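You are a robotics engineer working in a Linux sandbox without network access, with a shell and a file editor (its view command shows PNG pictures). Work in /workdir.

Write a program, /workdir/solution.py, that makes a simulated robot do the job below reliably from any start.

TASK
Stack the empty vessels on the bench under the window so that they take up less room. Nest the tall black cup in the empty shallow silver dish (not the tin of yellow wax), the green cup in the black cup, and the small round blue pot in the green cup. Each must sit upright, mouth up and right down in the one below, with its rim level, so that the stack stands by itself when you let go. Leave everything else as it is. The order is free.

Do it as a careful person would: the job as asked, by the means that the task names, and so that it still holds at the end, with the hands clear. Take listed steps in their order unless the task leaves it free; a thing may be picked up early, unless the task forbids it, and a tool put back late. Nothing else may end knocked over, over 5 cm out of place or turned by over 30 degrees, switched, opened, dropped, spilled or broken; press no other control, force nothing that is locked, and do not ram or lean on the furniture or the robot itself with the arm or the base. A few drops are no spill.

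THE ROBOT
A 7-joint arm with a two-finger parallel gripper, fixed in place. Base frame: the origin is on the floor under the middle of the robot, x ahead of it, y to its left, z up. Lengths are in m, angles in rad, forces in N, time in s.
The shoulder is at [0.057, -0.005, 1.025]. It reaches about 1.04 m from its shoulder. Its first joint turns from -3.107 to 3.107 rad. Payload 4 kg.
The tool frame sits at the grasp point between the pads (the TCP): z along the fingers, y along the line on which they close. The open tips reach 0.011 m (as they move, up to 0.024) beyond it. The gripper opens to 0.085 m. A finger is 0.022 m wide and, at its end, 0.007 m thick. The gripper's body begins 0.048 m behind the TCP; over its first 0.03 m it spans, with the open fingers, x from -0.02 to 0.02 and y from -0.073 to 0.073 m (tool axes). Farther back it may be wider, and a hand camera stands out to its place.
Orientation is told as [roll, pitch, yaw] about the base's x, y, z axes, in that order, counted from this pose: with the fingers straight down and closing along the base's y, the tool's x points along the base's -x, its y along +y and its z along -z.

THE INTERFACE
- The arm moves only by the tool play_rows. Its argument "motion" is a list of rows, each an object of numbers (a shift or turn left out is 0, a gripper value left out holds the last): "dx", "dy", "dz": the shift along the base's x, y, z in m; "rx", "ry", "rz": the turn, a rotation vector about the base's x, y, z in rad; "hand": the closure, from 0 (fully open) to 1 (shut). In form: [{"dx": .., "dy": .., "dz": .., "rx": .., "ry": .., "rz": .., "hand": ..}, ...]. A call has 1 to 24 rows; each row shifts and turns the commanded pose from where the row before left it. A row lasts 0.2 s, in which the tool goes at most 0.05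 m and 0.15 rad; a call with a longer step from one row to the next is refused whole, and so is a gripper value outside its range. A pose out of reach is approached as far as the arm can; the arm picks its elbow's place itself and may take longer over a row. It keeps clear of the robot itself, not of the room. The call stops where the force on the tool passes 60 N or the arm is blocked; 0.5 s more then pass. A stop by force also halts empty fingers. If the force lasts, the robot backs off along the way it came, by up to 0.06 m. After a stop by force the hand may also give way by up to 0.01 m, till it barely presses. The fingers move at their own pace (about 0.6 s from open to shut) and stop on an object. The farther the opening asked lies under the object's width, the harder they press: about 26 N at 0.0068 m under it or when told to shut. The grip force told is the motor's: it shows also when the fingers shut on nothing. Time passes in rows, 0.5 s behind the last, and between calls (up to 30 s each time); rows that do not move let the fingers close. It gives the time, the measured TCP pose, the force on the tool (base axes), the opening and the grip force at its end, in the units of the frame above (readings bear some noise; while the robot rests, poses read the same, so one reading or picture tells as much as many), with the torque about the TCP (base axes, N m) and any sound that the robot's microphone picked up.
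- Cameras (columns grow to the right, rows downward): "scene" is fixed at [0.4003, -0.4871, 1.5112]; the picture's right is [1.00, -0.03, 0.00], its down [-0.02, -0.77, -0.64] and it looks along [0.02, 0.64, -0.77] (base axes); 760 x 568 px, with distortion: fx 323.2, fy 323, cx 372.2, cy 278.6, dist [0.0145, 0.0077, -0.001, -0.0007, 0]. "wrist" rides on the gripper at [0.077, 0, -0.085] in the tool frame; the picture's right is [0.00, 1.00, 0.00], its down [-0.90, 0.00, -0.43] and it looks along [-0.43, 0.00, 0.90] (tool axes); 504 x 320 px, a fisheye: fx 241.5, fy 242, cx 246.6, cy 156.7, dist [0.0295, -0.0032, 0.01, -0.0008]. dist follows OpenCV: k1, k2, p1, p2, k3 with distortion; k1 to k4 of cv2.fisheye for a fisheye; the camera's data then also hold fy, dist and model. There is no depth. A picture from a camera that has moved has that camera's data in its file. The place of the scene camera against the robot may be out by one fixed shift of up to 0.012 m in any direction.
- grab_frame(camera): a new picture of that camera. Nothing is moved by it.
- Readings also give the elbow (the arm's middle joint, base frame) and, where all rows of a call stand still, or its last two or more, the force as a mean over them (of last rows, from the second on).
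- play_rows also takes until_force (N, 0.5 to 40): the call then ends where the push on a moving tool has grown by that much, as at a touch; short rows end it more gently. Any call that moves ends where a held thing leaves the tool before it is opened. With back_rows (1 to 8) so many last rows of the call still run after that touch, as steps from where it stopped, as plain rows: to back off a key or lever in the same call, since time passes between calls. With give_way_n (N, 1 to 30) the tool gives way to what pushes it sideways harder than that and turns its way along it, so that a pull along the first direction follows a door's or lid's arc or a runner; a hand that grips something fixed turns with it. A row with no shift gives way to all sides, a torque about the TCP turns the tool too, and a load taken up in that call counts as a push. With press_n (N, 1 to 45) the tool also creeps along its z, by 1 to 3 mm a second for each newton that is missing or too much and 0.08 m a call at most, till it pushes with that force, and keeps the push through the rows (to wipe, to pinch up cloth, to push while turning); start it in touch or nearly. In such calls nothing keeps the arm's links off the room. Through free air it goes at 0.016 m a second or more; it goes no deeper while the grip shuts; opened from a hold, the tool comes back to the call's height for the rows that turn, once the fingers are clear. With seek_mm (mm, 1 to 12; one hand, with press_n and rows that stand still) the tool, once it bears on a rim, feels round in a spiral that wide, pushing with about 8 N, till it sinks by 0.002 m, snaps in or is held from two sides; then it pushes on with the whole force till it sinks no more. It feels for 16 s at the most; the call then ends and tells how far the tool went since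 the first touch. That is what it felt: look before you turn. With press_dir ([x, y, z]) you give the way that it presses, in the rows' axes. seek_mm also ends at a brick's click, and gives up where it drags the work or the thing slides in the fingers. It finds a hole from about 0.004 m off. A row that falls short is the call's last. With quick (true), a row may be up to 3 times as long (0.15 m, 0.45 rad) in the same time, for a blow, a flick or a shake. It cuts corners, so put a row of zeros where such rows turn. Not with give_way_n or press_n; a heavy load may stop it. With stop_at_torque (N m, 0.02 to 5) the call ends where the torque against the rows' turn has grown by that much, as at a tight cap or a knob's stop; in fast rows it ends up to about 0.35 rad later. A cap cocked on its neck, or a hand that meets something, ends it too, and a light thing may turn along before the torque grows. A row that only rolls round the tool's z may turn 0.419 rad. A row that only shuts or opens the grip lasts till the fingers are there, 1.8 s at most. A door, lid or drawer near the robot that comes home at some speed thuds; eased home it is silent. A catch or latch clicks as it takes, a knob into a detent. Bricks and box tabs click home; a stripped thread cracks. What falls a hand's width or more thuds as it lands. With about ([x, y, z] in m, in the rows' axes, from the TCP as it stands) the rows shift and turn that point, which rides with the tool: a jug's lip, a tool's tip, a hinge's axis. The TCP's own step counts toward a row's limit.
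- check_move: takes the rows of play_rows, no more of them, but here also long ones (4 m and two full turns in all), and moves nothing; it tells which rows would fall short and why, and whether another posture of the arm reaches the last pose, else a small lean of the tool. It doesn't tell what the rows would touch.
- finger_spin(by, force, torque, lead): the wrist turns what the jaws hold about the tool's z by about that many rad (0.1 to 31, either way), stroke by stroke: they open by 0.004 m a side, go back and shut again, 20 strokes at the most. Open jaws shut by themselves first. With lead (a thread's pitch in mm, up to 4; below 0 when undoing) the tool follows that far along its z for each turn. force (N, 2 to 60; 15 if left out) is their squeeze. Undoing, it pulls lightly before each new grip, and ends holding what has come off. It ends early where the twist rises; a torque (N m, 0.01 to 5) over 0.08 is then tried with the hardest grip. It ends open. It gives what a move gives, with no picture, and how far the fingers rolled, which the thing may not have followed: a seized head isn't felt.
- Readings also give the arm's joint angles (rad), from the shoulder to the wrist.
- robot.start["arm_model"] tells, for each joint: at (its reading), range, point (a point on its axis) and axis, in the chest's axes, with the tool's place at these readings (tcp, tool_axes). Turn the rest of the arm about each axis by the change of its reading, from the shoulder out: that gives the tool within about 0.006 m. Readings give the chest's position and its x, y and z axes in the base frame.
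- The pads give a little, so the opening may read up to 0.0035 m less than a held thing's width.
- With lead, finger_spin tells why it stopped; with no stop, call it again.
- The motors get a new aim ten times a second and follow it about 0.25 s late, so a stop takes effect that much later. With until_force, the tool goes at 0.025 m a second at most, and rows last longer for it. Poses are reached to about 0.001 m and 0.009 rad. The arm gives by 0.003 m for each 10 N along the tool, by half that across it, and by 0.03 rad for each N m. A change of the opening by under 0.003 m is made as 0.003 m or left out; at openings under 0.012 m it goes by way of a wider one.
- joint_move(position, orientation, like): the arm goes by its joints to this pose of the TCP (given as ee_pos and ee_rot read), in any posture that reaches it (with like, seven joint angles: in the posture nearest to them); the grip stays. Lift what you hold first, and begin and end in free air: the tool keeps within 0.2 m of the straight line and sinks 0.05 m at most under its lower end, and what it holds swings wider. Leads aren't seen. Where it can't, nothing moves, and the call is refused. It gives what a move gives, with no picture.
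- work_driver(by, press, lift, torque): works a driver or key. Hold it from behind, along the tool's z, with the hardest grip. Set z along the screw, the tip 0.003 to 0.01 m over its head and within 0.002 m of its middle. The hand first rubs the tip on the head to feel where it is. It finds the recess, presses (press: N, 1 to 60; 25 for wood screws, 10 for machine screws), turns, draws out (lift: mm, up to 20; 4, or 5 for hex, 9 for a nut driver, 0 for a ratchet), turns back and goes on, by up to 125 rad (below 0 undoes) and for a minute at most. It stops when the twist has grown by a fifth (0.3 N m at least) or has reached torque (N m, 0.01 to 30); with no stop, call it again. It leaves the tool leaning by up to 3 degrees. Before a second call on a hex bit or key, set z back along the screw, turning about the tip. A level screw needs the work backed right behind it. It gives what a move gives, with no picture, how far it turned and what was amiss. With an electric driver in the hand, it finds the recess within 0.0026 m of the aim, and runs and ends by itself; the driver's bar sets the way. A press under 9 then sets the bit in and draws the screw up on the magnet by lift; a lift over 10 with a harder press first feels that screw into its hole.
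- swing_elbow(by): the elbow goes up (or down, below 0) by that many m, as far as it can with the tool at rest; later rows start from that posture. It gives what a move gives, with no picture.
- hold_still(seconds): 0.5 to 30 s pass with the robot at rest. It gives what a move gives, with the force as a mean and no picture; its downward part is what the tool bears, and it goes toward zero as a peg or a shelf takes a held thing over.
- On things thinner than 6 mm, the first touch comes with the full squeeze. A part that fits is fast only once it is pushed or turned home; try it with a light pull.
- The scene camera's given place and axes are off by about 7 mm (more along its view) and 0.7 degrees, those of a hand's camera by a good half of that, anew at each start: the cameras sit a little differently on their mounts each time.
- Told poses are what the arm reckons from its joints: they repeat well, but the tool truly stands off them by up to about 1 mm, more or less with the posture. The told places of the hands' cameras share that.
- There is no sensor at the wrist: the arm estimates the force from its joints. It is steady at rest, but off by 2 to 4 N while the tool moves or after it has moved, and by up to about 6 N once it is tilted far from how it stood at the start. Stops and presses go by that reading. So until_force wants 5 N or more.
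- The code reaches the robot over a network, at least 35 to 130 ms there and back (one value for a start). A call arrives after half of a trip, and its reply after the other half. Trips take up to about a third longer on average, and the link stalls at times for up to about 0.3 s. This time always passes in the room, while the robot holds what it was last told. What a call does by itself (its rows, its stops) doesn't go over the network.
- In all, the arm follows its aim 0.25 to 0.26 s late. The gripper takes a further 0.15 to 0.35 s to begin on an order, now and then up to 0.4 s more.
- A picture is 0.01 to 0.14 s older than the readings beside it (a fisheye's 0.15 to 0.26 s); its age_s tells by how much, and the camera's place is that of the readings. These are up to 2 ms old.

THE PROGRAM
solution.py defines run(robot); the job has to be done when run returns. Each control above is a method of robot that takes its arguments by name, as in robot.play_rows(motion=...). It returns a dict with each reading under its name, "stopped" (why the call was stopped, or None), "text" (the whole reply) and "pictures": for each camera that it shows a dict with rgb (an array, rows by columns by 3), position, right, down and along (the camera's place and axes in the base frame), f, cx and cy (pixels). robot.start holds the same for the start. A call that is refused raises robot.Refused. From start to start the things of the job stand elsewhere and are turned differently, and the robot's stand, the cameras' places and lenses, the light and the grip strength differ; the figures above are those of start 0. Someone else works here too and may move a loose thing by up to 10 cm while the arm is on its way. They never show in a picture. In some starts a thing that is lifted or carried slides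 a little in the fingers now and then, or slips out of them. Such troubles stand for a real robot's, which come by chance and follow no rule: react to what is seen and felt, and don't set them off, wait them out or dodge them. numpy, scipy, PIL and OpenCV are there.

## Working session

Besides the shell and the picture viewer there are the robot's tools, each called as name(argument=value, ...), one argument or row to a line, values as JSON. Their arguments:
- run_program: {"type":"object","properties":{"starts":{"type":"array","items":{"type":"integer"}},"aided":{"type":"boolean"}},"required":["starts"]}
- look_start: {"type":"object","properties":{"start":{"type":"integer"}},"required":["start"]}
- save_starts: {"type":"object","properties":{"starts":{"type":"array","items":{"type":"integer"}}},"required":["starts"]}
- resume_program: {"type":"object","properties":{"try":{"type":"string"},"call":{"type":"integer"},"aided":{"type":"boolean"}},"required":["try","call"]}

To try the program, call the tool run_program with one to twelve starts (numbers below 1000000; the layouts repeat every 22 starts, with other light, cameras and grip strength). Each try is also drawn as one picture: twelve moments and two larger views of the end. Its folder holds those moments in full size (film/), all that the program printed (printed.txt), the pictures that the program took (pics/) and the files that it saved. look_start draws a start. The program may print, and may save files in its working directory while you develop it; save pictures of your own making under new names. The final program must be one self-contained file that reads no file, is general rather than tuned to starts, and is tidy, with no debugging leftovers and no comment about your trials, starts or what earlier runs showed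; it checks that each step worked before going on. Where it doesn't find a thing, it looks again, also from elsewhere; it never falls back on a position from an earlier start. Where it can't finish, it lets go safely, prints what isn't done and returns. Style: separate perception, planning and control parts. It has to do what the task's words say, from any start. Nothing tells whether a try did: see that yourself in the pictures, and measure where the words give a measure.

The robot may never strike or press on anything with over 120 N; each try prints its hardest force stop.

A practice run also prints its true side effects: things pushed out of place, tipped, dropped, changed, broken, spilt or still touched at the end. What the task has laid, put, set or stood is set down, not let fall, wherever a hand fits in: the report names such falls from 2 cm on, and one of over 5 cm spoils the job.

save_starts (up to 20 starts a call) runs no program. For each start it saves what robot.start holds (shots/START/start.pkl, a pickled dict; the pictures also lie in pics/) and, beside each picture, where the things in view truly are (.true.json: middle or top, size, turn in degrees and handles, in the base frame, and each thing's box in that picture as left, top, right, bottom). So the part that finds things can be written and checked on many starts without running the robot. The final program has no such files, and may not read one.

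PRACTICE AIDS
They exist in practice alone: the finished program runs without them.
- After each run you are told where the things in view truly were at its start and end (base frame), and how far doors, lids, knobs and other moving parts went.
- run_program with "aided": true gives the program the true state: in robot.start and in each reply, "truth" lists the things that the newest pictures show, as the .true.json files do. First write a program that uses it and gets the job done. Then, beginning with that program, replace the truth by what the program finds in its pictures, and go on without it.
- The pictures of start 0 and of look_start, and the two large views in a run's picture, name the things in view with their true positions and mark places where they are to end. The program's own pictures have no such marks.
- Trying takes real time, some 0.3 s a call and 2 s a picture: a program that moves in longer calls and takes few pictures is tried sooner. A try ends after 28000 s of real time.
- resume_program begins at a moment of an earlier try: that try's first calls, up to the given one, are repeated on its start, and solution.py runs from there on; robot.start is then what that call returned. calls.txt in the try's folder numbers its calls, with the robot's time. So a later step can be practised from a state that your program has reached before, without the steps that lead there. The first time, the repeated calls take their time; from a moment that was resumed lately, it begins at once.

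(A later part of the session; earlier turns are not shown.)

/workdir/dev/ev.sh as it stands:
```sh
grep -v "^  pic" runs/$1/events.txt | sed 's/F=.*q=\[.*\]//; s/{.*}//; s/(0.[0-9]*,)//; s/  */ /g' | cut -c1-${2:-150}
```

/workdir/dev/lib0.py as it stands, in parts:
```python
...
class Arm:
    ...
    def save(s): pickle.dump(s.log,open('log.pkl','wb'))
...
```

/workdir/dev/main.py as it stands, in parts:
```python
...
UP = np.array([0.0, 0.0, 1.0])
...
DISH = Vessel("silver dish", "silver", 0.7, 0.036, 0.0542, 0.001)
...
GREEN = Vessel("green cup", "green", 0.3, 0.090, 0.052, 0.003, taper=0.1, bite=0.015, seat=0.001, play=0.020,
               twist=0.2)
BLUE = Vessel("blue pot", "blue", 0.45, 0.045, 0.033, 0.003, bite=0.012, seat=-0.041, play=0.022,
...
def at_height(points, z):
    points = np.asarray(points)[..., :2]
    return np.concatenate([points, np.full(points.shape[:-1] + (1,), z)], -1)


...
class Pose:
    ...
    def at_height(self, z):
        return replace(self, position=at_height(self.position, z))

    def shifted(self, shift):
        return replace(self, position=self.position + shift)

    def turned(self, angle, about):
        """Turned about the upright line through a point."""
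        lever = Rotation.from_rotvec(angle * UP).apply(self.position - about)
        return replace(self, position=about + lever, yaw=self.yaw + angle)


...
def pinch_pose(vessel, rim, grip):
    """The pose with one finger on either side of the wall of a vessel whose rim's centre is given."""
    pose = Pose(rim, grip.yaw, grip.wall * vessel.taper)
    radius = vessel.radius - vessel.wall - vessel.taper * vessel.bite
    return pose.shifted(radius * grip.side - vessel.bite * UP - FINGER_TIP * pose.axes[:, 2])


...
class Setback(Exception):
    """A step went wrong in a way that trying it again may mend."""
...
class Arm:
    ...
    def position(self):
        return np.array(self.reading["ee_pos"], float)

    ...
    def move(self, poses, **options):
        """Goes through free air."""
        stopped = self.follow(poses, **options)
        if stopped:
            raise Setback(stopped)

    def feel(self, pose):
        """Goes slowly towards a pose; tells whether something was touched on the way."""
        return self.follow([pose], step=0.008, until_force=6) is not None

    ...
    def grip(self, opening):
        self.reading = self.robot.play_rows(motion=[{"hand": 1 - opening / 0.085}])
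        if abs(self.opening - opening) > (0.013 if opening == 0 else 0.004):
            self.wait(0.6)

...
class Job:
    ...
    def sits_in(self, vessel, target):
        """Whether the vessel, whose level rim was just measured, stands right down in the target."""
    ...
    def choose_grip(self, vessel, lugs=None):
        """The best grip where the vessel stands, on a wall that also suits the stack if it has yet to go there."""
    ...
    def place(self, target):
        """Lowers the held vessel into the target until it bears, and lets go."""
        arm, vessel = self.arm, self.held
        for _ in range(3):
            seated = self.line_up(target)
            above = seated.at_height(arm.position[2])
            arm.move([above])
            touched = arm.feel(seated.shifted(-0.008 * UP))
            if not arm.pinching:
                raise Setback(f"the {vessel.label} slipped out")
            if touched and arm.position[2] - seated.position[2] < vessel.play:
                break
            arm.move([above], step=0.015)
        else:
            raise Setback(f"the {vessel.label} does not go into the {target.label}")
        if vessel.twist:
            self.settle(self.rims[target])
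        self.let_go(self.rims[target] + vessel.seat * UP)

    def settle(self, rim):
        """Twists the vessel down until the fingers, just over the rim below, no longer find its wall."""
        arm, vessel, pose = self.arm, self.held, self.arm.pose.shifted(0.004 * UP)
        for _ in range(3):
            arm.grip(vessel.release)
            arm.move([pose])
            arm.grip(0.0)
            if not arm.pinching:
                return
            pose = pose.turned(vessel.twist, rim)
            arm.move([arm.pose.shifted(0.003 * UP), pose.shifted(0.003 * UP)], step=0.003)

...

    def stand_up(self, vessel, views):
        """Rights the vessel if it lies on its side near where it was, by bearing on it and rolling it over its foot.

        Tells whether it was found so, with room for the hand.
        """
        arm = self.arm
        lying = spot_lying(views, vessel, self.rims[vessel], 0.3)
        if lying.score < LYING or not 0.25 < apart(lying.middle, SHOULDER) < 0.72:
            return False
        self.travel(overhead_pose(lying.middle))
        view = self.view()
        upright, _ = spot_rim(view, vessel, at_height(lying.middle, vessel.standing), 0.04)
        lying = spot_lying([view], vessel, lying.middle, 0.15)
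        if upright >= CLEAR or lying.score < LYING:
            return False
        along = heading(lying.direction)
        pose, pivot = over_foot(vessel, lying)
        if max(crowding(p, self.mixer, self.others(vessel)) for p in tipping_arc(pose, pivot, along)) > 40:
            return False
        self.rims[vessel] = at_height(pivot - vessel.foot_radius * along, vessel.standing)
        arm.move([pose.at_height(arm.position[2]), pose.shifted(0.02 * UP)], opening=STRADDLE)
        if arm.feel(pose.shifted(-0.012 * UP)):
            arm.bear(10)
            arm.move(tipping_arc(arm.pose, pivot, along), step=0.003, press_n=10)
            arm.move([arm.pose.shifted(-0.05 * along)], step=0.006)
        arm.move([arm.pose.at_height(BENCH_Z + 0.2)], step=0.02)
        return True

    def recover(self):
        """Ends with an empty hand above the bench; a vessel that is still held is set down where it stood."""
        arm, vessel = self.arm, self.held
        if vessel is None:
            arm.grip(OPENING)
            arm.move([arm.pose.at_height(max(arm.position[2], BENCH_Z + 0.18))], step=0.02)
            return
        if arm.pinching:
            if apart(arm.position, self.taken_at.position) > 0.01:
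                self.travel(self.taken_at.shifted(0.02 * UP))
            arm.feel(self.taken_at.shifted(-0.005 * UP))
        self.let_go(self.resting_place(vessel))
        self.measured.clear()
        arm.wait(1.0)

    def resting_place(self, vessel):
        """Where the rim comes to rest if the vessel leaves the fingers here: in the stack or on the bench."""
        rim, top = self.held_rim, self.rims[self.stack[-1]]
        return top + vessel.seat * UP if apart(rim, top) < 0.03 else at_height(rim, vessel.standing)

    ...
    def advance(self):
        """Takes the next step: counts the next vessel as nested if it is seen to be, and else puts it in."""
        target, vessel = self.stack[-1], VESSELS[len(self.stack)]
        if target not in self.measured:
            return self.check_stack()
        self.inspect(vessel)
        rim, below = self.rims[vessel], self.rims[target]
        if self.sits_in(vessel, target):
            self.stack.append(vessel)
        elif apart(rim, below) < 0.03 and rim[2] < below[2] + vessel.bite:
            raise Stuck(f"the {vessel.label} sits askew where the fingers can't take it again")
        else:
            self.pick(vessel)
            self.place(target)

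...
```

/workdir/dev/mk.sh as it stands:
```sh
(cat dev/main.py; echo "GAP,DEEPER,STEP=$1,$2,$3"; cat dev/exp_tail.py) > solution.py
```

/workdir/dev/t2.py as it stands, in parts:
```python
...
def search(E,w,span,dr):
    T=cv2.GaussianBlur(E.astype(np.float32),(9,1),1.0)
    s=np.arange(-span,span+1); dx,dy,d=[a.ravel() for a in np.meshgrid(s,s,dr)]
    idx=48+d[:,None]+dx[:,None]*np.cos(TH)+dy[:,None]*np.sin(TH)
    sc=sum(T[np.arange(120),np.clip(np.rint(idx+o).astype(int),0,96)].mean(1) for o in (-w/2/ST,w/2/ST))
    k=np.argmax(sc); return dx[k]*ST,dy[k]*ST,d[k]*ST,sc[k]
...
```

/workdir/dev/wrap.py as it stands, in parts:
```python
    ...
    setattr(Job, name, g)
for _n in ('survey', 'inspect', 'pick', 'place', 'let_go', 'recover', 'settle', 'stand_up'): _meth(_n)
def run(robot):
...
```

run_program(
  starts=[73,77,78,79,80,81,82,83,84,85,86,87],
  aided=true,
)

```text
start 73: the program ran to its end; ended at 123 s after 82 calls; force stops 0; side effects: none; picture: runs/028_start73/film.png
truly, at the start (base frame, m): mixing cup middle [0.375, 0.405, 0.955], turned 110.0 degrees; hard oil dish middle [0.371, 0.023, 0.918], turned -172.0 degrees; plaster cup middle [0.343, -0.259, 0.945], turned 110.0 degrees; back box middle [0.39, -0.418, 0.923], turned -94.0 degrees; mixer paddle middle [0.58, 0.25, 1.172], turned to 0.0 degrees (shut 0.0, open 360.0); filler mixer head middle [0.609, 0.25, 1.394], slid to 0.0 (shut 0.0, open 0.17); filler mixer speed dial middle [0.67, 0.172, 0.98], turned to 0.0 degrees (shut 0.0, open 150.0)
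truly, at the end (base frame, m): mixing cup middle [0.372, 0.021, 0.959], turned 4.0 degrees; hard oil dish middle [0.371, 0.023, 0.918], turned -172.0 degrees; plaster cup middle [0.372, 0.022, 0.969], turned 158.0 degrees; back box middle [0.372, 0.024, 0.951], turned -108.0 degrees; oil brush middle [0.59, -0.19, 0.908], turned -86.0 degrees; mixer paddle middle [0.58, 0.25, 1.172], turned to 0.0 degrees (shut 0.0, open 360.0); filler mixer speed dial middle [0.67, 0.172, 0.98], turned to 0.0 degrees (shut 0.0, open 150.0); open wax tin middle [0.75, -0.09, 0.914], turned -90.0 degrees
truly, parts that move: mixer paddle turns from 0 (shut) to 360 (open) degrees: 0 at the start, 0 to 0 on the way, 0 at the end; filler mixer head slides from 0 (shut) to 170 (open) mm: 0 at the start, 0 to 0 on the way, 0 at the end; filler mixer speed dial turns from 0 (shut) to 150 (open) degrees: 0 at the start, 0 to 0 on the way, 0 at the end; paint shaker timer dial turns from 0 (shut) to 120 (open) degrees: 0 at the start, 0 to 0 on the way, 0 at the end; paint shaker stop button slides from 0 (shut) to 3 (open) mm: -0 at the start, -0 to -0 on the way, -0 at the end; paint shaker start button slides from 0 (shut) to 3 (open) mm: -0 at the start, -0 to -0 on the way, -0 at the end; paint shaker door turns from 0 (shut) to 110 (open) degrees: 0 at the start, 0 to 0 on the way, 0 at the end; glass cleaner spray trigger turns from 0 (shut) to 20 (open) degrees: -0 at the start, -0 to -0 on the way, -0 at the end
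Trying again: the blue pot is not where it was.
Done: the black cup in the silver dish.
Done: the green cup in the black cup.
Done: the blue pot in the green cup.
t 123.4 pics 26

start 77: the program ran to its end; ended at 121 s after 88 calls; force stops 0; side effects: none; picture: runs/028_start77/film.png
truly, at the start (base frame, m): mixing cup middle [0.355, 0.257, 0.955], turned -95.0 degrees; hard oil dish middle [0.487, 0.051, 0.918], turned -109.0 degrees; plaster cup middle [0.425, -0.217, 0.945], turned 83.0 degrees; back box middle [0.363, -0.424, 0.923], turned -80.0 degrees
truly, at the end (base frame, m): mixing cup middle [0.485, 0.05, 0.959], turned -98.0 degrees; hard oil dish middle [0.486, 0.052, 0.918], turned -109.0 degrees; plaster cup middle [0.485, 0.05, 0.969], turned 108.0 degrees; back box middle [0.486, 0.049, 0.951], turned -27.0 degrees; mixer paddle middle [0.58, 0.25, 1.172], turned to 0.0 degrees (shut 0.0, open 360.0); oil brush middle [0.59, -0.19, 0.908], turned -86.0 degrees; filler mixer speed dial middle [0.67, 0.172, 0.98], turned to 0.0 degrees (shut 0.0, open 150.0); open wax tin middle [0.75, -0.129, 0.914], turned -90.0 degrees
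truly, parts that move: mixer paddle turns from 0 (shut) to 360 (open) degrees: 0 at the start, 0 to 0 on the way, 0 at the end; filler mixer head slides from 0 (shut) to 170 (open) mm: 0 at the start, 0 to 0 on the way, 0 at the end; filler mixer speed dial turns from 0 (shut) to 150 (open) degrees: 0 at the start, 0 to 0 on the way, 0 at the end; glass cleaner spray trigger turns from 0 (shut) to 20 (open) degrees: -0 at the start, -0 to -0 on the way, -0 at the end
Trying again: the fingers missed the green cup.
Done: the black cup in the silver dish.
Done: the green cup in the black cup.
Done: the blue pot in the green cup.
t 120.7 pics 26

start 78: the program ran to its end; ended at 97 s after 70 calls; force stops 0; side effects: none; picture: runs/028_start78/film.png
truly, at the start (base frame, m): mixing cup middle [0.306, 0.388, 0.955], turned 80.0 degrees; hard oil dish middle [0.395, 0.225, 0.918], turned 21.0 degrees; plaster cup middle [0.547, 0.13, 0.945], turned 30.0 degrees; back box middle [0.692, 0.058, 0.923], turned 147.0 degrees; oil brush middle [0.587, 0.318, 0.908], turned -41.0 degrees
truly, at the end (base frame, m): mixing cup middle [0.394, 0.222, 0.959], turned 54.0 degrees; hard oil dish middle [0.394, 0.225, 0.918], turned 21.0 degrees; plaster cup middle [0.394, 0.222, 0.969], turned 54.0 degrees; back box middle [0.395, 0.227, 0.951], turned 172.0 degrees; oil brush middle [0.587, 0.318, 0.908], turned -41.0 degrees
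truly, parts that move: mixer paddle turns from 0 (shut) to 360 (open) degrees: 0 at the start, 0 to 0 on the way, 0 at the end; filler mixer speed dial turns from 0 (shut) to 150 (open) degrees: 0 at the start, 0 to 0 on the way, 0 at the end; glass cleaner spray trigger turns from 0 (shut) to 20 (open) degrees: -0 at the start, -0 to -0 on the way, -0 at the end
Done: the black cup in the silver dish.
Done: the green cup in the black cup.
Done: the blue pot in the green cup.
t 97.3 pics 21

start 79: the program ran to its end; ended at 115 s after 81 calls; force stops 0; side effects: none; picture: runs/028_start79/film.png
truly, at the start (base frame, m): mixing cup middle [0.438, 0.232, 0.955], turned 112.0 degrees; hard oil dish middle [0.413, 0.009, 0.918], turned -22.0 degrees; plaster cup middle [0.52, -0.289, 0.945], turned 7.0 degrees; back box middle [0.525, -0.456, 0.923], turned 28.0 degrees; oil brush middle [0.64, -0.19, 0.908], turned -86.0 degrees; mixer paddle middle [0.63, 0.25, 1.172], turned to 0.0 degrees (shut 0.0, open 360.0)
truly, at the end (base frame, m): mixing cup middle [0.412, 0.009, 0.959], turned -19.0 degrees; hard oil dish middle [0.413, 0.009, 0.918], turned -22.0 degrees; plaster cup middle [0.412, 0.009, 0.969], turned 58.0 degrees; back box middle [0.413, 0.009, 0.951], turned 114.0 degrees; oil brush middle [0.64, -0.19, 0.908], turned -86.0 degrees; mixer paddle middle [0.63, 0.25, 1.172], turned to 0.0 degrees (shut 0.0, open 360.0); filler mixer speed dial middle [0.72, 0.172, 0.98], turned to 0.0 degrees (shut 0.0, open 150.0)
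truly, parts that move: mixer paddle turns from 0 (shut) to 360 (open) degrees: 0 at the start, 0 to 0 on the way, 0 at the end; filler mixer head slides from 0 (shut) to 170 (open) mm: 0 at the start, 0 to 0 on the way, 0 at the end; filler mixer speed dial turns from 0 (shut) to 150 (open) degrees: 0 at the start, 0 to 0 on the way, 0 at the end; paint shaker stop button slides from 0 (shut) to 3 (open) mm: -0 at the start, -0 to -0 on the way, -0 at the end; paint shaker timer dial turns from 0 (shut) to 120 (open) degrees: 0 at the start, 0 to 0 on the way, 0 at the end; paint shaker start button slides from 0 (shut) to 3 (open) mm: -0 at the start, -0 to -0 on the way, -0 at the end; glass cleaner spray trigger turns from 0 (shut) to 20 (open) degrees: -0 at the start, -0 to -0 on the way, -0 at the end
Trying again: the black cup is not where it was.
Done: the black cup in the silver dish.
Done: the green cup in the black cup.
Done: the blue pot in the green cup.
t 115.1 pics 24

start 80: the program ran to its end; ended at 92 s after 71 calls; force stops 0; side effects: none; picture: runs/028_start80/film.png
truly, at the start (base frame, m): mixing cup middle [0.443, 0.177, 0.955], turned -10.0 degrees; hard oil dish middle [0.574, 0.01, 0.918], turned -73.0 degrees; plaster cup middle [0.437, -0.173, 0.945], turned 131.0 degrees; back box middle [0.395, -0.383, 0.923], turned 1.0 degrees; oil brush middle [0.64, -0.24, 0.908], turned -86.0 degrees
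truly, at the end (base frame, m): mixing cup middle [0.577, 0.009, 0.959], turned 9.0 degrees; hard oil dish middle [0.576, 0.011, 0.918], turned -73.0 degrees; plaster cup middle [0.577, 0.009, 0.969], turned 163.0 degrees; back box middle [0.577, 0.012, 0.951], turned 52.0 degrees; mixer paddle middle [0.63, 0.2, 1.172], turned to 0.0 degrees (shut 0.0, open 360.0); filler mixer speed dial middle [0.72, 0.122, 0.98], turned to 0.0 degrees (shut 0.0, open 150.0); oil brush middle [0.64, -0.24, 0.908], turned -86.0 degrees
truly, parts that move: mixer paddle turns from 0 (shut) to 360 (open) degrees: 0 at the start, 0 to 0 on the way, 0 at the end; filler mixer head slides from 0 (shut) to 170 (open) mm: 0 at the start, 0 to 0 on the way, 0 at the end; filler mixer speed dial turns from 0 (shut) to 150 (open) degrees: 0 at the start, 0 to 0 on the way, 0 at the end; glass cleaner spray trigger turns from 0 (shut) to 20 (open) degrees: -0 at the start, -0 to -0 on the way, -0 at the end
Done: the black cup in the silver dish.
Done: the green cup in the black cup.
Done: the blue pot in the green cup.
t 92.0 pics 22

start 81: the program ran to its end; ended at 101 s after 71 calls; force stops 0; side effects: none; picture: runs/028_start81/film.png
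truly, at the start (base frame, m): mixing cup middle [0.432, 0.136, 0.955], turned -97.0 degrees; hard oil dish middle [0.464, 0.0, 0.918], turned -180.0 degrees; plaster cup middle [0.418, -0.196, 0.945], turned -73.0 degrees; back box middle [0.472, -0.473, 0.923], turned -25.0 degrees
truly, at the end (base frame, m): mixing cup middle [0.462, -0.002, 0.959], turned -113.0 degrees; hard oil dish middle [0.464, 0.0, 0.918], turned -180.0 degrees; plaster cup middle [0.462, -0.002, 0.969], turned -36.0 degrees; back box middle [0.463, -0.002, 0.951], turned 112.0 degrees; mixer paddle middle [0.63, 0.2, 1.172], turned to 0.0 degrees (shut 0.0, open 360.0); filler mixer speed dial middle [0.72, 0.122, 0.98], turned to 0.0 degrees (shut 0.0, open 150.0); oil brush middle [0.64, -0.24, 0.908], turned -86.0 degrees
truly, parts that move: mixer paddle turns from 0 (shut) to 360 (open) degrees: 0 at the start, 0 to 0 on the way, 0 at the end; filler mixer head slides from 0 (shut) to 170 (open) mm: 0 at the start, 0 to 0 on the way, 0 at the end; filler mixer speed dial turns from 0 (shut) to 150 (open) degrees: 0 at the start, 0 to 0 on the way, 0 at the end; glass cleaner spray trigger turns from 0 (shut) to 20 (open) degrees: -0 at the start, -0 to -0 on the way, -0 at the end
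Done: the black cup in the silver dish.
Done: the green cup in the black cup.
Done: the blue pot in the green cup.
t 101.0 pics 22

start 82: the program ran to its end; ended at 116 s after 84 calls; force stops 0; side effects: none; picture: runs/028_start82/film.png
truly, at the start (base frame, m): mixing cup middle [0.416, 0.446, 0.955], turned 173.0 degrees; hard oil dish middle [0.361, 0.061, 0.918], turned -40.0 degrees; plaster cup middle [0.374, -0.193, 0.945], turned 56.0 degrees; back box middle [0.322, -0.368, 0.923], turned 4.0 degrees; mixer paddle middle [0.58, 0.25, 1.172], turned to 0.0 degrees (shut 0.0, open 360.0); filler mixer head middle [0.609, 0.25, 1.394], slid to 0.0 (shut 0.0, open 0.17); filler mixer speed dial middle [0.67, 0.172, 0.98], turned to 0.0 degrees (shut 0.0, open 150.0); oil brush middle [0.59, -0.19, 0.908], turned -86.0 degrees
truly, at the end (base frame, m): mixing cup middle [0.359, 0.06, 0.959], turned -138.0 degrees; hard oil dish middle [0.36, 0.062, 0.918], turned -40.0 degrees; plaster cup middle [0.36, 0.061, 0.969], turned 119.0 degrees; back box middle [0.358, 0.062, 0.951], turned 75.0 degrees; mixer paddle middle [0.58, 0.25, 1.172], turned to 0.0 degrees (shut 0.0, open 360.0); filler mixer speed dial middle [0.67, 0.172, 0.98], turned to 0.0 degrees (shut 0.0, open 150.0); oil brush middle [0.59, -0.19, 0.908], turned -86.0 degrees; open wax tin middle [0.75, -0.081, 0.914], turned -90.0 degrees; filler mixer head middle [0.609, 0.25, 1.394], slid to 0.0 (shut 0.0, open 0.17)
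truly, parts that move: mixer paddle turns from 0 (shut) to 360 (open) degrees: 0 at the start, 0 to 0 on the way, 0 at the end; filler mixer head slides from 0 (shut) to 170 (open) mm: 0 at the start, 0 to 0 on the way, 0 at the end; filler mixer speed dial turns from 0 (shut) to 150 (open) degrees: 0 at the start, 0 to 0 on the way, 0 at the end; paint shaker timer dial turns from 0 (shut) to 120 (open) degrees: 0 at the start, 0 to 0 on the way, 0 at the end; paint shaker stop button slides from 0 (shut) to 3 (open) mm: -0 at the start, -0 to -0 on the way, -0 at the end; paint shaker start button slides from 0 (shut) to 3 (open) mm: -0 at the start, -0 to -0 on the way, -0 at the end; paint shaker door turns from 0 (shut) to 110 (open) degrees: 0 at the start, 0 to 0 on the way, 0 at the end; glass cleaner spray trigger turns from 0 (shut) to 20 (open) degrees: -0 at the start, -0 to -0 on the way, -0 at the end
Done: the black cup in the silver dish.
Done: the green cup in the black cup.
Done: the blue pot in the green cup.
t 115.9 pics 24

start 83: the program ran to its end; ended at 114 s after 89 calls; force stops 0; side effects: none; picture: runs/028_start83/film.png
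truly, at the start (base frame, m): mixing cup middle [0.278, 0.291, 0.955], turned 137.0 degrees; hard oil dish middle [0.429, 0.445, 0.918], turned 175.0 degrees; plaster cup middle [0.473, 0.175, 0.945], turned -168.0 degrees; back box middle [0.614, 0.094, 0.923], turned 54.0 degrees; mixer paddle middle [0.304, 0.587, 1.172], turned to 0.0 degrees (shut 0.0, open 360.0); filler mixer head middle [0.325, 0.608, 1.394], slid to 0.0 (shut 0.0, open 0.17)
truly, at the end (base frame, m): mixing cup middle [0.428, 0.443, 0.959], turned 162.0 degrees; hard oil dish middle [0.43, 0.445, 0.918], turned 175.0 degrees; plaster cup middle [0.428, 0.443, 0.969], turned -121.0 degrees; back box middle [0.426, 0.442, 0.951], turned 93.0 degrees; oil brush middle [0.622, 0.283, 0.908], turned -41.0 degrees; filler mixer speed dial middle [0.423, 0.595, 0.98], turned to 0.0 degrees (shut 0.0, open 150.0)
truly, parts that move: mixer paddle turns from 0 (shut) to 360 (open) degrees: 0 at the start, 0 to 0 on the way, 0 at the end; filler mixer head slides from 0 (shut) to 170 (open) mm: 0 at the start, 0 to 0 on the way, 0 at the end; filler mixer speed dial turns from 0 (shut) to 150 (open) degrees: 0 at the start, 0 to 0 on the way, 0 at the end
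Trying again: the fingers met the rim of the black cup.
Done: the black cup in the silver dish.
Done: the green cup in the black cup.
Done: the blue pot in the green cup.
t 114.1 pics 24

start 84: the program ran to its end; ended at 128 s after 97 calls; force stops 0; side effects: none; picture: runs/028_start84/film.png
truly, at the start (base frame, m): mixing cup middle [0.458, 0.201, 0.955], turned -83.0 degrees; hard oil dish middle [0.526, 0.036, 0.918], turned 63.0 degrees; plaster cup middle [0.55, -0.199, 0.945], turned 50.0 degrees; back box middle [0.555, -0.348, 0.923], turned 81.0 degrees
truly, at the end (base frame, m): mixing cup middle [0.526, 0.034, 0.959], turned -87.0 degrees; hard oil dish middle [0.526, 0.036, 0.918], turned 64.0 degrees; plaster cup middle [0.526, 0.035, 0.98], turned 110.0 degrees; back box middle [0.523, 0.035, 0.961], turned 56.0 degrees; mixer paddle middle [0.68, 0.25, 1.172], turned to 0.0 degrees (shut 0.0, open 360.0); oil brush middle [0.69, -0.19, 0.908], turned -86.0 degrees
truly, parts that move: mixer paddle turns from 0 (shut) to 360 (open) degrees: 0 at the start, 0 to 0 on the way, 0 at the end; filler mixer head slides from 0 (shut) to 170 (open) mm: 0 at the start, 0 to 0 on the way, 0 at the end; filler mixer speed dial turns from 0 (shut) to 150 (open) degrees: 0 at the start, 0 to 0 on the way, 0 at the end; glass cleaner spray trigger turns from 0 (shut) to 20 (open) degrees: -0 at the start, -0 to -0 on the way, -0 at the end
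Trying again: stopped in row 11: the held thing left the tool; the commanded pose is now the measured one.
Done: the black cup in the silver dish.
Done: the green cup in the black cup.
Done: the blue pot in the green cup.
t 127.6 pics 27

start 85: the program ran to its end; ended at 103 s after 74 calls; force stops 0; side effects: none; picture: runs/028_start85/film.png
truly, at the start (base frame, m): mixing cup middle [0.349, 0.297, 0.955], turned -139.0 degrees; hard oil dish middle [0.493, 0.044, 0.918], turned -41.0 degrees; plaster cup middle [0.455, -0.161, 0.945], turned 111.0 degrees; back box middle [0.342, -0.294, 0.923], turned 162.0 degrees; mixer paddle middle [0.58, 0.25, 1.172], turned to 0.0 degrees (shut 0.0, open 360.0); filler mixer speed dial middle [0.67, 0.172, 0.98], turned to 0.0 degrees (shut 0.0, open 150.0)
truly, at the end (base frame, m): mixing cup middle [0.494, 0.044, 0.959], turned -143.0 degrees; hard oil dish middle [0.493, 0.044, 0.918], turned -41.0 degrees; plaster cup middle [0.494, 0.044, 0.969], turned 140.0 degrees; back box middle [0.494, 0.044, 0.951], turned -136.0 degrees; mixer paddle middle [0.58, 0.25, 1.172], turned to 0.0 degrees (shut 0.0, open 360.0); oil brush middle [0.59, -0.19, 0.908], turned -86.0 degrees; filler mixer speed dial middle [0.67, 0.172, 0.98], turned to 0.0 degrees (shut 0.0, open 150.0); open wax tin middle [0.75, -0.135, 0.914], turned -90.0 degrees
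truly, parts that move: mixer paddle turns from 0 (shut) to 360 (open) degrees: 0 at the start, 0 to 0 on the way, 0 at the end; filler mixer speed dial turns from 0 (shut) to 150 (open) degrees: 0 at the start, 0 to 0 on the way, 0 at the end; paint shaker stop button slides from 0 (shut) to 3 (open) mm: -0 at the start, -0 to -0 on the way, -0 at the end
Done: the black cup in the silver dish.
Done: the green cup in the black cup.
Done: the blue pot in the green cup.
t 102.8 pics 23

start 86: the program ran to its end; ended at 107 s after 72 calls; force stops 0; side effects: none; picture: runs/028_start86/film.png
truly, at the start (base frame, m): mixing cup middle [0.107, 0.576, 0.955], turned -70.0 degrees; hard oil dish middle [0.269, 0.392, 0.918], turned -90.0 degrees; plaster cup middle [0.458, 0.332, 0.945], turned -113.0 degrees; back box middle [0.6, 0.141, 0.923], turned 172.0 degrees
truly, at the end (base frame, m): mixing cup middle [0.27, 0.391, 0.959], turned -43.0 degrees; hard oil dish middle [0.271, 0.394, 0.918], turned -90.0 degrees; plaster cup middle [0.27, 0.391, 0.969], turned -95.0 degrees; back box middle [0.27, 0.391, 0.951], turned -152.0 degrees; oil brush middle [0.587, 0.389, 0.908], turned -41.0 degrees; mixer paddle middle [0.269, 0.693, 1.172], turned to 0.0 degrees (shut 0.0, open 360.0)
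truly, parts that move: mixer paddle turns from 0 (shut) to 360 (open) degrees: 0 at the start, 0 to 0 on the way, 0 at the end; filler mixer speed dial turns from 0 (shut) to 150 (open) degrees: 0 at the start, 0 to 0 on the way, 0 at the end; filler mixer head slides from 0 (shut) to 170 (open) mm: 0 at the start, 0 to 0 on the way, 0 at the end; paint shaker stop button slides from 0 (shut) to 3 (open) mm: -0 at the start, -0 to -0 on the way, -0 at the end; glass cleaner spray trigger turns from 0 (shut) to 20 (open) degrees: -0 at the start, -0 to -0 on the way, -0 at the end
Done: the black cup in the silver dish.
Done: the green cup in the black cup.
Done: the blue pot in the green cup.
t 106.8 pics 22

start 87: the program ran to its end; ended at 119 s after 86 calls; force stops 0; side effects: none; picture: runs/028_start87/film.png
truly, at the start (base frame, m): mixing cup middle [0.146, 0.495, 0.955], turned 107.0 degrees; hard oil dish middle [0.372, 0.354, 0.918], turned -124.0 degrees; plaster cup middle [0.446, 0.214, 0.945], turned 92.0 degrees; back box middle [0.646, -0.003, 0.923], turned 123.0 degrees; mixer paddle middle [0.339, 0.622, 1.172], turned to 0.0 degrees (shut 0.0, open 360.0)
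truly, at the end (base frame, m): mixing cup middle [0.374, 0.352, 0.959], turned -63.0 degrees; hard oil dish middle [0.373, 0.352, 0.918], turned -124.0 degrees; plaster cup middle [0.374, 0.352, 0.969], turned 117.0 degrees; back box middle [0.372, 0.351, 0.951], turned 110.0 degrees; mixer paddle middle [0.339, 0.622, 1.172], turned to 0.0 degrees (shut 0.0, open 360.0); oil brush middle [0.658, 0.318, 0.908], turned -41.0 degrees
truly, parts that move: mixer paddle turns from 0 (shut) to 360 (open) degrees: 0 at the start, 0 to 0 on the way, 0 at the end; filler mixer head slides from 0 (shut) to 170 (open) mm: 0 at the start, 0 to 0 on the way, 0 at the end; filler mixer speed dial turns from 0 (shut) to 150 (open) degrees: 0 at the start, 0 to 0 on the way, 0 at the end; paint shaker stop button slides from 0 (shut) to 3 (open) mm: -0 at the start, -0 to -0 on the way, -0 at the end; paint shaker start button slides from 0 (shut) to 3 (open) mm: -0 at the start, -0 to -0 on the way, -0 at the end
Trying again: the fingers missed the black cup.
Done: the black cup in the silver dish.
Done: the green cup in the black cup.
Done: the blue pot in the green cup.
t 118.6 pics 26
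```

```bash
cd /workdir && grep -v "^  pic" runs/028_start84/events.txt | sed 's/ q=\[[^]]*\]//; s/{.*}//; s/(0.[0-9]*,)//; s/  */ /g; s/silver\[[^]]*\]\/[0-9]* //; s/ gf=/ /' | awk '/^pick \[.green/{f=1} f' | cut -c1-165 | head -75
```

```text
pick ['green'] truth black[0.526 0.036 1.014]/0 green[ 0.55 -0.199 0.99 ]/0 blue[ 0.555 -0.348 0.946]/0
 play_rows t=44.6 p=[0.5511, -0.2567, 1.0487] r=[0.101, 0.0, -0.03] gap=0.03 0.0 F=[0.0, 1.6, 2.4] 
 spot_rim green [ 0.5514 -0.1999 0.99 ] 0.89 err=[ 1.4 -0.9 0. ] tilt=0
 fit_rim green [ 0.5518 -0.2019 0.9908] 0.00 () err=[ 1.8 -2.9 0.8] tilt=0
 spot_rim green [ 0.5518 -0.2019 0.9908] 0.89 err=[ 1.8 -2.9 0.8] tilt=0
 play_rows t=45.5 p=[0.5493, -0.2542, 1.0255] r=[0.1, 0.0, -0.04] gap=0.03 0.1 F=[-0.6, 0.8, 1.8] 
 play_rows t=47.1 p=[0.5513, -0.252, 0.9995] r=[0.1, 0.0, -0.038] gap=0.03 0.1 F=[-1.4, -0.5, 3.1] 
 play_rows t=48.5 p=[0.5511, -0.2515, 0.9989] r=[0.103, 0.0, -0.029] gap=0.0039 30.8 F=[-0.7, 0.2, 3.6] 
 play_rows t=49.5 p=[0.5503, -0.2525, 1.019] r=[0.094, 0.005, -0.038] gap=0.0039 31.1 F=[0.3, 0.6, -0.3] 
 spot_rim green [ 0.5534 -0.207 1.0097] 0.90 err=[ 1.4 -4. -0.3] tilt=1
 fit_rim green [ 0.5541 -0.2043 1.0077] 0.00 () err=[ 2.1 -1.3 -2.3] tilt=1
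 fit_rim green [ 0.5541 -0.2043 1.0077] 0.00 () err=[ 2.1 -1.3 -2.3] tilt=1
place ['black'] truth black[0.526 0.036 1.014]/0 green[ 0.552 -0.203 1.01 ]/1 blue[ 0.555 -0.348 0.946]/0
 play_rows t=52.7 p=[0.5461, -0.0093, 1.1364] r=[0.098, 0.0, 0.419] gap=0.0039 31.2 F=[1.3, -0.9, 1.1] 
 spot_rim green [0.5283 0.0377 1.1253] 0.80 err=[ 2.3 2.7 -1.7] tilt=1
 fit_rim green [0.5277 0.036 1.1257] 0.00 () err=[ 1.7 1. -1.3] tilt=1
 fit_rim green [0.5278 0.0327 1.1293] 0.03 () err=[ 1.8 -2.3 2.3] tilt=1
 spot_rim black [0.5292 0.0358 1.014 ] 0.94 err=[ 3.2 -0.2 0. ] tilt=0
 fit_rim black [0.5284 0.0348 1.014 ] 0.00 () err=[ 2.4 -1.2 0. ] tilt=0
 play_rows t=53.6 p=[0.5468, -0.0111, 1.1368] r=[0.105, 0.0, 0.429] gap=0.0039 30.7 F=[0.9, 1.7, 1.2] 
 play_rows t=58.7 p=[0.5468, -0.0106, 1.0381] r=[0.096, -0.003, 0.428] gap=0.0039 31.0 F=[0.7, -0.3, 3.0] stopped in row 14: the force on the tool changed by as much
settle [] truth black[0.526 0.035 1.014]/0 green[0.526 0.034 1.028]/1 blue[ 0.555 -0.348 0.946]/0
 play_rows t=59.9 p=[0.5468, -0.0106, 1.038] r=[0.096, -0.003, 0.428] gap=0.0147 0.0 F=[1.0, -0.5, 2.2] 
 play_rows t=60.7 p=[0.5467, -0.0107, 1.0419] r=[0.096, -0.003, 0.428] gap=0.0147 0.0 F=[2.3, 0.3, 1.2] 
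 play_rows t=61.9 p=[0.5467, -0.0106, 1.042] r=[0.096, -0.005, 0.428] gap=0.0039 31.1 F=[2.3, 0.4, 1.2] 
 play_rows t=63.4 p=[0.5555, -0.0063, 1.0447] r=[0.094, 0.007, 0.626] gap=0.0039 30.8 F=[-0.6, 2.9, 0.0] 
 play_rows t=64.6 p=[0.5555, -0.0064, 1.0447] r=[0.094, 0.007, 0.626] gap=0.0147 0.1 F=[-0.6, 2.7, 1.2] 
 play_rows t=65.5 p=[0.5559, -0.0054, 1.0423] r=[0.099, -0.002, 0.626] gap=0.0147 0.0 F=[0.0, 2.7, 0.9] 
 play_rows t=66.7 p=[0.5558, -0.0054, 1.0421] r=[0.099, -0.002, 0.626] gap=0.0039 31.5 F=[0.2, 2.8, 1.6] 
 play_rows t=68.2 p=[0.563, -0.0, 1.0455] r=[0.098, -0.002, 0.826] gap=0.0033 30.0 F=[0.7, 0.5, 0.5] 
 play_rows t=69.4 p=[0.563, -0.0, 1.0455] r=[0.098, -0.002, 0.834] gap=0.0147 0.1 F=[0.3, 1.0, -0.1] 
 play_rows t=70.2 p=[0.5634, -0.0002, 1.0417] r=[0.098, -0.002, 0.826] gap=0.0147 0.1 F=[1.3, 0.9, 2.3] 
 play_rows t=71.4 p=[0.5631, -0.0004, 1.0419] r=[0.096, 0.007, 0.826] gap=0.0033 30.5 F=[1.4, 0.8, 2.4] 
 play_rows t=73.0 p=[0.5688, 0.0079, 1.0448] r=[0.092, -0.004, 1.028] gap=0.0033 30.4 F=[0.8, 0.5, 2.2] 
let_go [] truth black[0.526 0.034 1.014]/0 green[0.527 0.034 1.026]/1 blue[ 0.555 -0.348 0.946]/0
 play_rows t=74.2 p=[0.5689, 0.0081, 1.0455] r=[0.092, -0.004, 1.027] gap=0.0147 0.1 F=[1.0, 0.8, 2.3] 
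 play_rows t=75.4 p=[0.569, 0.0082, 1.1046] r=[0.092, -0.004, 1.027] gap=0.0147 0.1 F=[0.0, 1.5, -1.3] 
inspect ['green'] truth black[0.526 0.034 1.014]/0 green[0.527 0.034 1.025]/1 blue[ 0.555 -0.348 0.946]/0
 play_rows t=77.0 p=[0.5486, -0.0108, 1.1251] r=[0.099, -0.002, 0.424] gap=0.03 0.1 F=[2.0, 3.4, 0.4] 
 spot_rim green [0.5283 0.0388 1.015 ] 0.81 err=[ 1.3 4.8 -10. ] tilt=1
 spot_rim green [0.5403 0.0368 0.99 ] 0.73 err=[ 13.3 2.8 -35. ] tilt=1
 fit_rim green [0.5278 0.0331 1.0238] 0.00 () err=[ 0.8 -0.9 -1.2] tilt=1
 spot_rim green [0.5258 0.0331 1.0238] 0.89 err=[-1.2 -0.9 -1.2] tilt=1
inspect ['blue'] truth black[0.526 0.034 1.014]/0 green[0.527 0.034 1.025]/1 blue[ 0.555 -0.348 0.946]/0
 play_rows t=80.0 p=[0.5533, -0.3793, 1.0801] r=[0.002, 0.005, -0.258] gap=0.03 0.1 F=[1.7, 2.3, 0.6] 
 spot_rim blue [ 0.557 -0.347 0.945] 0.88 err=[ 2. 1. -0.5] tilt=0
 fit_rim blue [ 0.5548 -0.3504 0.949 ] 0.00 () err=[-0.2 -2.4 3.5] tilt=0
 spot_rim blue [ 0.5558 -0.3494 0.949 ] 0.88 err=[ 0.8 -1.4 3.5] tilt=0
pick ['blue'] truth black[0.526 0.034 1.014]/0 green[0.527 0.034 1.025]/1 blue[ 0.555 -0.348 0.946]/0
 play_rows t=85.1 p=[0.5284, -0.364, 1.0076] r=[0.0, 0.0, 2.035] gap=0.03 0.0 F=[0.5, 0.6, 2.0] 
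 spot_rim blue [ 0.5538 -0.3454 0.945 ] 0.88 err=[-1.2 2.6 -0.5] tilt=0
 fit_rim blue [ 0.5551 -0.3464 0.9466] 0.00 () err=[0.1 1.6 1.1] tilt=0
 spot_rim blue [ 0.5541 -0.3474 0.9466] 0.89 err=[-0.9 0.6 1.1] tilt=0
 play_rows t=86.0 p=[0.5285, -0.3596, 0.9809] r=[0.0, 0.0, 2.034] gap=0.03 0.1 F=[1.6, -0.3, 3.5] 
 play_rows t=87.6 p=[0.5282, -0.3597, 0.9562] r=[0.0, 0.0, 2.034] gap=0.03 0.1 F=[-0.3, 0.4, 5.1] 
 play_rows t=88.7 p=[0.5284, -0.3597, 0.9574] r=[-0.007, 0.0, 2.033] gap=0.0063 33.8 F=[0.4, 0.5, 5.8] 
 play_rows t=89.8 p=[0.5278, -0.3597, 0.9763] r=[0.007, 0.002, 2.042] gap=0.0063 33.8 F=[0.5, 0.5, 1.3] 
 spot_rim blue [ 0.5532 -0.3432 0.9635] 0.90 err=[ 0.2 3.8 -0. ] tilt=3
 fit_rim blue [ 0.5549 -0.342 0.9603] 0.00 () err=[ 1.9 5. -3.2] tilt=3
 fit_rim blue [ 0.5547 -0.3427 0.9611] 0.01 () err=[ 1.7 4.3 -2.4] tilt=3
place ['green'] truth black[0.526 0.034 1.014]/0 green[0.527 0.034 1.025]/1 blue[ 0.553 -0.347 0.963]/3
 play_rows t=92.6 p=[0.526, -0.1338, 1.0636] r=[0.004, 0.002, 2.423] gap=0.0 27.8 F=[0.6, 1.9, -0.5] stopped in row 11: the held thing left the tool; the commanded p
recover [] truth black[0.526 0.034 1.014]/0 green[0.527 0.034 1.025]/1 blue[ 0.55 -0.136 0.946]/0
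let_go [] truth black[0.526 0.034 1.014]/0 green[0.527 0.034 1.025]/1 blue[ 0.55 -0.136 0.946]/0
 play_rows t=93.8 p=[0.5259, -0.1342, 1.0632] r=[0.004, 0.0, 2.423] gap=0.0099 0.0 F=[0.2, 1.4, 0.4] 
 play_rows t=94.8 p=[0.5256, -0.1343, 1.0935] r=[0.004, 0.002, 2.423] gap=0.0099 0.0 F=[-0.8, 1.5, 1.2] 
 hold_still t=96.4 p=[0.5257, -0.1342, 1.093] r=[0.004, 0.0, 2.423] gap=0.0099 0.0 F=[-0.7, 1.3, 1.0] 
inspect ['green'] truth black[0.526 0.034 1.014]/0 green[0.527 0.034 1.025]/1 blue[ 0.55 -0.136 0.946]/0
 play_rows t=100.4 p=[0.5484, -0.0118, 1.1341] r=[0.098, 0.002, 0.428] gap=0.03 0.1 F=[-0.1, 2.9, 1.1] 
 spot_rim green [0.5258 0.0331 1.0238] 0.86 err=[-1.2 -0.9 -1.2] tilt=1
 spot_rim green [0.5398 0.0331 0.99 ] 0.70 err=[ 12.8 -0.9 -35. ] tilt=1
 fit_rim green [0.5275 0.0331 1.023 ] 0.00 () err=[ 0.5 -0.9 -2. ] tilt=1
 spot_rim green [0.5255 0.0331 1.023 ] 0.86 err=[-1.5 -0.9 -2. ] tilt=1
inspect ['blue'] truth black[0.526 0.034 1.014]/0 green[0.527 0.034 1.025]/1 blue[ 0.55 -0.136 0.946]/0
 play_rows t=102.2 p=[0.5492, -0.1373, 1.0804] r=[0.002, -0.003, 0.129] gap=0.03 0.1 F=[1.3, 3.4, 0.4] 
```

```bash
cd /workdir && python - <<'EOF'
s = open('dev/main.py').read()
def sub(a, b):
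    global s
    assert s.count(a) == 1, a
    s = s.replace(a, b)
def between(a, b, new):
    global s
    i = s.index(a); j = s.index(b, i)
    s = s[:i] + new + s[j:]
sub("twist=0.2)", "twist=0.165)")
sub("""            self.settle(self.rims[target])
        self.let_go(self.rims[target] + vessel.seat * UP)
""", """            self.settle(vessel, arm.pose.shifted(0.004 * UP), self.rims[target])
        self.let_go(vessel, self.rims[target] + vessel.seat * UP)
""")
between("    def settle(self", "    def stand_up(self", '''    def settle(self, vessel, pose, rim):
        """Twists the vessel down until the fingers, at a pose just over the rim below, no longer find its wall."""
        arm = self.arm
        for _ in range(7):
            arm.grip(vessel.release)
            arm.move([pose])
            arm.grip(0.0)
            if not arm.pinching:
                return
            arm.move([p.shifted(0.003 * UP) for p in (pose, pose.turned(vessel.twist, rim))], step=0.003)
        raise Setback(f"the {vessel.label} does not go right down")

    def work_down(self, vessel):
        """Settles a vessel that seems to stand proud in the stack."""
        arm = self.arm
        seated = at_height(self.rims[vessel], DISH.standing + sum(v.seat for v in (*self.stack, vessel)))
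        pose = pinch_pose(vessel, seated + (vessel.bite + 0.003) * UP, self.choose_grip(vessel))
        arm.move([pose.shifted(0.03 * UP)])
        if arm.feel(pose):
            raise Setback(f"the fingers met the rim of the {vessel.label}")
        self.settle(vessel, pose, seated)
        self.let_go(vessel, seated)

    def let_go(self, vessel, rim):
        """Opens the fingers a little and draws them out upwards; the vessel's rim is then expected there."""
        arm = self.arm
        arm.grip(vessel.release)
        self.held, self.rims[vessel] = None, rim
        arm.move([arm.pose.at_height(max(arm.position[2] + 0.03, rim[2] + 0.09))], step=0.02)

''')
sub("self.let_go(self.resting_place(vessel))", "self.let_go(vessel, self.resting_place(vessel))")
sub('''        if self.sits_in(vessel, target):
            self.stack.append(vessel)
''', '''        if self.sits_in(vessel, target):
            if vessel.twist and rim[2] - below[2] - vessel.seat > 0.004:
                self.work_down(vessel)
            self.stack.append(vessel)
''')
open('dev/main.py', 'w').write(s)
EOF
sed -i "s/'settle', 'stand_up'/'settle', 'work_down', 'stand_up'/" dev/wrap.py
python - <<'EOF'
import pickle, glob, numpy as np, re
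print({tuple(np.round(pickle.load(open(f,'rb'))['chest position'],3)) for f in glob.glob('/workdir/shots/*/start.pkl')})
# measured height errors of nested cups
for col in ('black','green','blue'):
    e=[]
    for f in glob.glob('/workdir/runs/02[78]*/events.txt'):
        L=open(f).read().split('\n')
        for i,l in enumerate(L):
            if l.startswith('let_go'):
                for m in L[i:i+14]:
                    if m.strip().startswith('fit_rim '+col): e.append(float(re.search(r'err=\[(.*)\]',m)[1].split()[2])); break
    print(col,sorted(e))
EOF
for r in 73 77 79 83 87; do grep -E "^(pick|recover)" runs/028_start$r/events.txt | grep -B1 "^recover" | head -2 | cut -c1-170; done
```

```text
{(np.float64(-0.0), np.float64(-0.0), np.float64(1.025))}
black [-2.4, -2.0, -1.6, -1.6, -1.2, -0.8, -0.8, -0.8, -0.8, -0.4, -0.4, -0.4, 0.0, 0.0, 0.0, 0.0, 1.6, 2.0, 2.4, 2.4, 3.2, 3.2, 4.0]
green [-5.0, -2.2, -2.0, -1.8, -1.4, -1.4, -1.2, -0.6, -0.6, -0.6, -0.6, -0.6, -0.2, -0.2, -0.2, 0.2, 0.2, 0.6, 1.0, 1.0, 1.4, 2.6, 4.2, 4.2, 4.2, 4.2]
blue [-2.3, 0.1, 0.1, 0.5, 0.9, 0.9, 0.9, 1.3, 1.3, 1.3, 1.7, 1.7, 2.1, 2.1, 2.1, 2.1, 2.5, 2.5, 2.9, 2.9, 3.3, 3.3]
pick ['blue'] truth silver[0.371 0.023 0.936]/0 black[0.372 0.022 1.014]/0 green[0.372 0.022 1.014]/0 blue[ 0.39  -0.418  0.946]/0
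recover [] truth silver[0.371 0.023 0.936]/0 black[0.372 0.022 1.014]/0 green[0.372 0.022 1.014]/0 blue[ 0.39  -0.418  0.946]/0
pick ['green'] truth silver[0.486 0.051 0.936]/0 black[0.483 0.051 1.014]/0 green[ 0.425 -0.217  0.99 ]/0 blue[ 0.363 -0.424  0.946]/0
recover [] truth silver[0.486 0.051 0.936]/0 black[0.483 0.051 1.014]/0 green[ 0.392 -0.127  0.99 ]/0 blue[ 0.363 -0.424  0.946]/0
pick ['black'] truth silver[0.413 0.009 0.936]/0 black[0.438 0.232 1.01 ]/0 green[ 0.52  -0.289  0.99 ]/0 blue[ 0.525 -0.456  0.946]/0
recover [] truth silver[0.413 0.009 0.936]/0 black[0.408 0.271 1.01 ]/0 green[ 0.52  -0.289  0.99 ]/0 blue[ 0.525 -0.456  0.946]/0
pick ['black'] truth silver[0.429 0.445 0.936]/0 black[0.278 0.291 1.01 ]/0 green[0.473 0.175 0.99 ]/0 blue[0.614 0.094 0.946]/0
recover [] truth silver[0.429 0.445 0.936]/0 black[0.346 0.268 1.01 ]/0 green[0.473 0.175 0.99 ]/0 blue[0.614 0.094 0.946]/0
pick ['black'] truth silver[0.372 0.354 0.936]/0 black[0.146 0.495 1.01 ]/0 green[0.446 0.214 0.99 ]/0 blue[ 0.646 -0.003  0.946]/0
recover [] truth silver[0.372 0.354 0.936]/0 black[0.112 0.54  1.01 ]/0 green[0.446 0.214 0.99 ]/0 blue[ 0.646 -0.003  0.946]/0
```

```bash
cd /workdir && grep -v "^  pic" runs/028_start73/events.txt | sed 's/ q=\[[^]]*\]//; s/{.*}//; s/(0.[0-9]*,)//; s/  */ /g; s/silver.*blue\[/blue[/; s/ gf=/ /' | awk '/^inspect \[.blue/{f=1} f' | cut -c1-135 | head -26; python - <<'EOF'
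import pickle, numpy as np
from PIL import Image
L = pickle.load(open('runs/028_start73/log.pkl','rb'))
g=[i for i,p in enumerate(L) if p['tag'].startswith('glance') and p['p'][1]<-0.3][:4]
ims=[np.asarray(L[i]['pic']['rgb'],np.uint8) for i in g]
Image.fromarray(np.vstack([np.hstack(ims[:2]),np.hstack(ims[2:])])).save('pics/b.png')
EOF
```

```text
inspect ['blue[ 0.39 -0.418 0.946]/0
 play_rows t=30.1 p=[0.3929, -0.0355, 1.0807] r=[-0.002, -0.01, 0.398] gap=0.0295 0.1 F=[-0.1, -0.8, 1.6] 
 spot_rim silver [0.3658 0.0238 0.936 ] 0.88 err=[-5.2 0.8 0. ] tilt=0
 fit_rim silver [0.3634 0.023 0.936 ] 0.00 () err=[-7.6 0. 0. ] tilt=0
 spot_rim silver [0.3652 0.0228 0.936 ] 0.89 err=[-5.8 -0.2 0. ] tilt=0
inspect ['black'] truth blue[ 0.39 -0.418 0.946]/0
 play_rows t=34.9 p=[0.4157, 0.4349, 1.1193] r=[0.089, -0.001, 2.342] gap=0.0295 0.1 F=[0.1, -0.4, 0.2] 
 spot_rim black [0.377 0.399 1.01 ] 0.89 err=[ 2. -6. 0.] tilt=0
 fit_rim black [0.3772 0.3986 1.0068] 0.00 () err=[ 2.2 -6.4 -3.2] tilt=0
 spot_rim black [0.3742 0.3976 1.0068] 0.89 err=[-0.8 -7.4 -3.2] tilt=0
pick ['black'] truth blue[ 0.39 -0.418 0.946]/0
 play_rows t=36.0 p=[0.4179, 0.4374, 1.0644] r=[0.087, -0.001, 2.342] gap=0.0295 0.1 F=[-0.4, -1.0, 1.7] 
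 spot_rim black [0.3722 0.3976 1.01 ] 0.87 err=[-2.8 -7.4 0. ] tilt=0
 fit_rim black [0.3773 0.3987 1.014 ] 0.00 () err=[ 2.3 -6.3 4. ] tilt=0
 spot_rim black [0.3743 0.3977 1.014 ] 0.89 err=[-0.7 -7.3 4. ] tilt=0
 play_rows t=36.9 p=[0.4167, 0.4371, 1.0461] r=[0.077, 0.005, 2.342] gap=0.0295 0.0 F=[-0.1, -0.7, 1.2] 
 play_rows t=38.8 p=[0.4147, 0.435, 1.0133] r=[0.087, -0.002, 2.343] gap=0.0295 0.1 F=[-0.1, -0.2, 1.6] 
 play_rows t=40.0 p=[0.4146, 0.4353, 1.0142] r=[0.089, 0.0, 2.343] gap=0.0053 32.6 F=[0.2, -0.2, 2.8] 
 play_rows t=41.0 p=[0.4152, 0.4355, 1.0329] r=[0.087, -0.002, 2.343] gap=0.0053 32.9 F=[0.2, -0.8, 0.6] 
 spot_rim black [0.3749 0.3919 1.0286] 0.83 err=[-2.1 -8.1 -1.4] tilt=2
 fit_rim black [0.3812 0.3935 1.0314] 0.00 () err=[ 4.2 -6.5 1.4] tilt=2
 fit_rim black [0.3804 0.3928 1.0306] 0.03 () err=[ 3.4 -7.2 0.6] tilt=2
place ['blue[ 0.39 -0.418 0.946]/0
 play_rows t=46.5 p=[0.3918, -0.0233, 1.0697] r=[0.082, 0.0, 0.431] gap=0.0048 32.7 F=[-1.0, -0.5, 0.0] 
 spot_rim black [0.3666 0.0218 1.0679] 0.81 err=[-5.4 -2.2 1.9] tilt=1
 fit_rim black [0.3653 0.026 1.0647] 0.00 () err=[-6.7 2. -1.3] tilt=1
```

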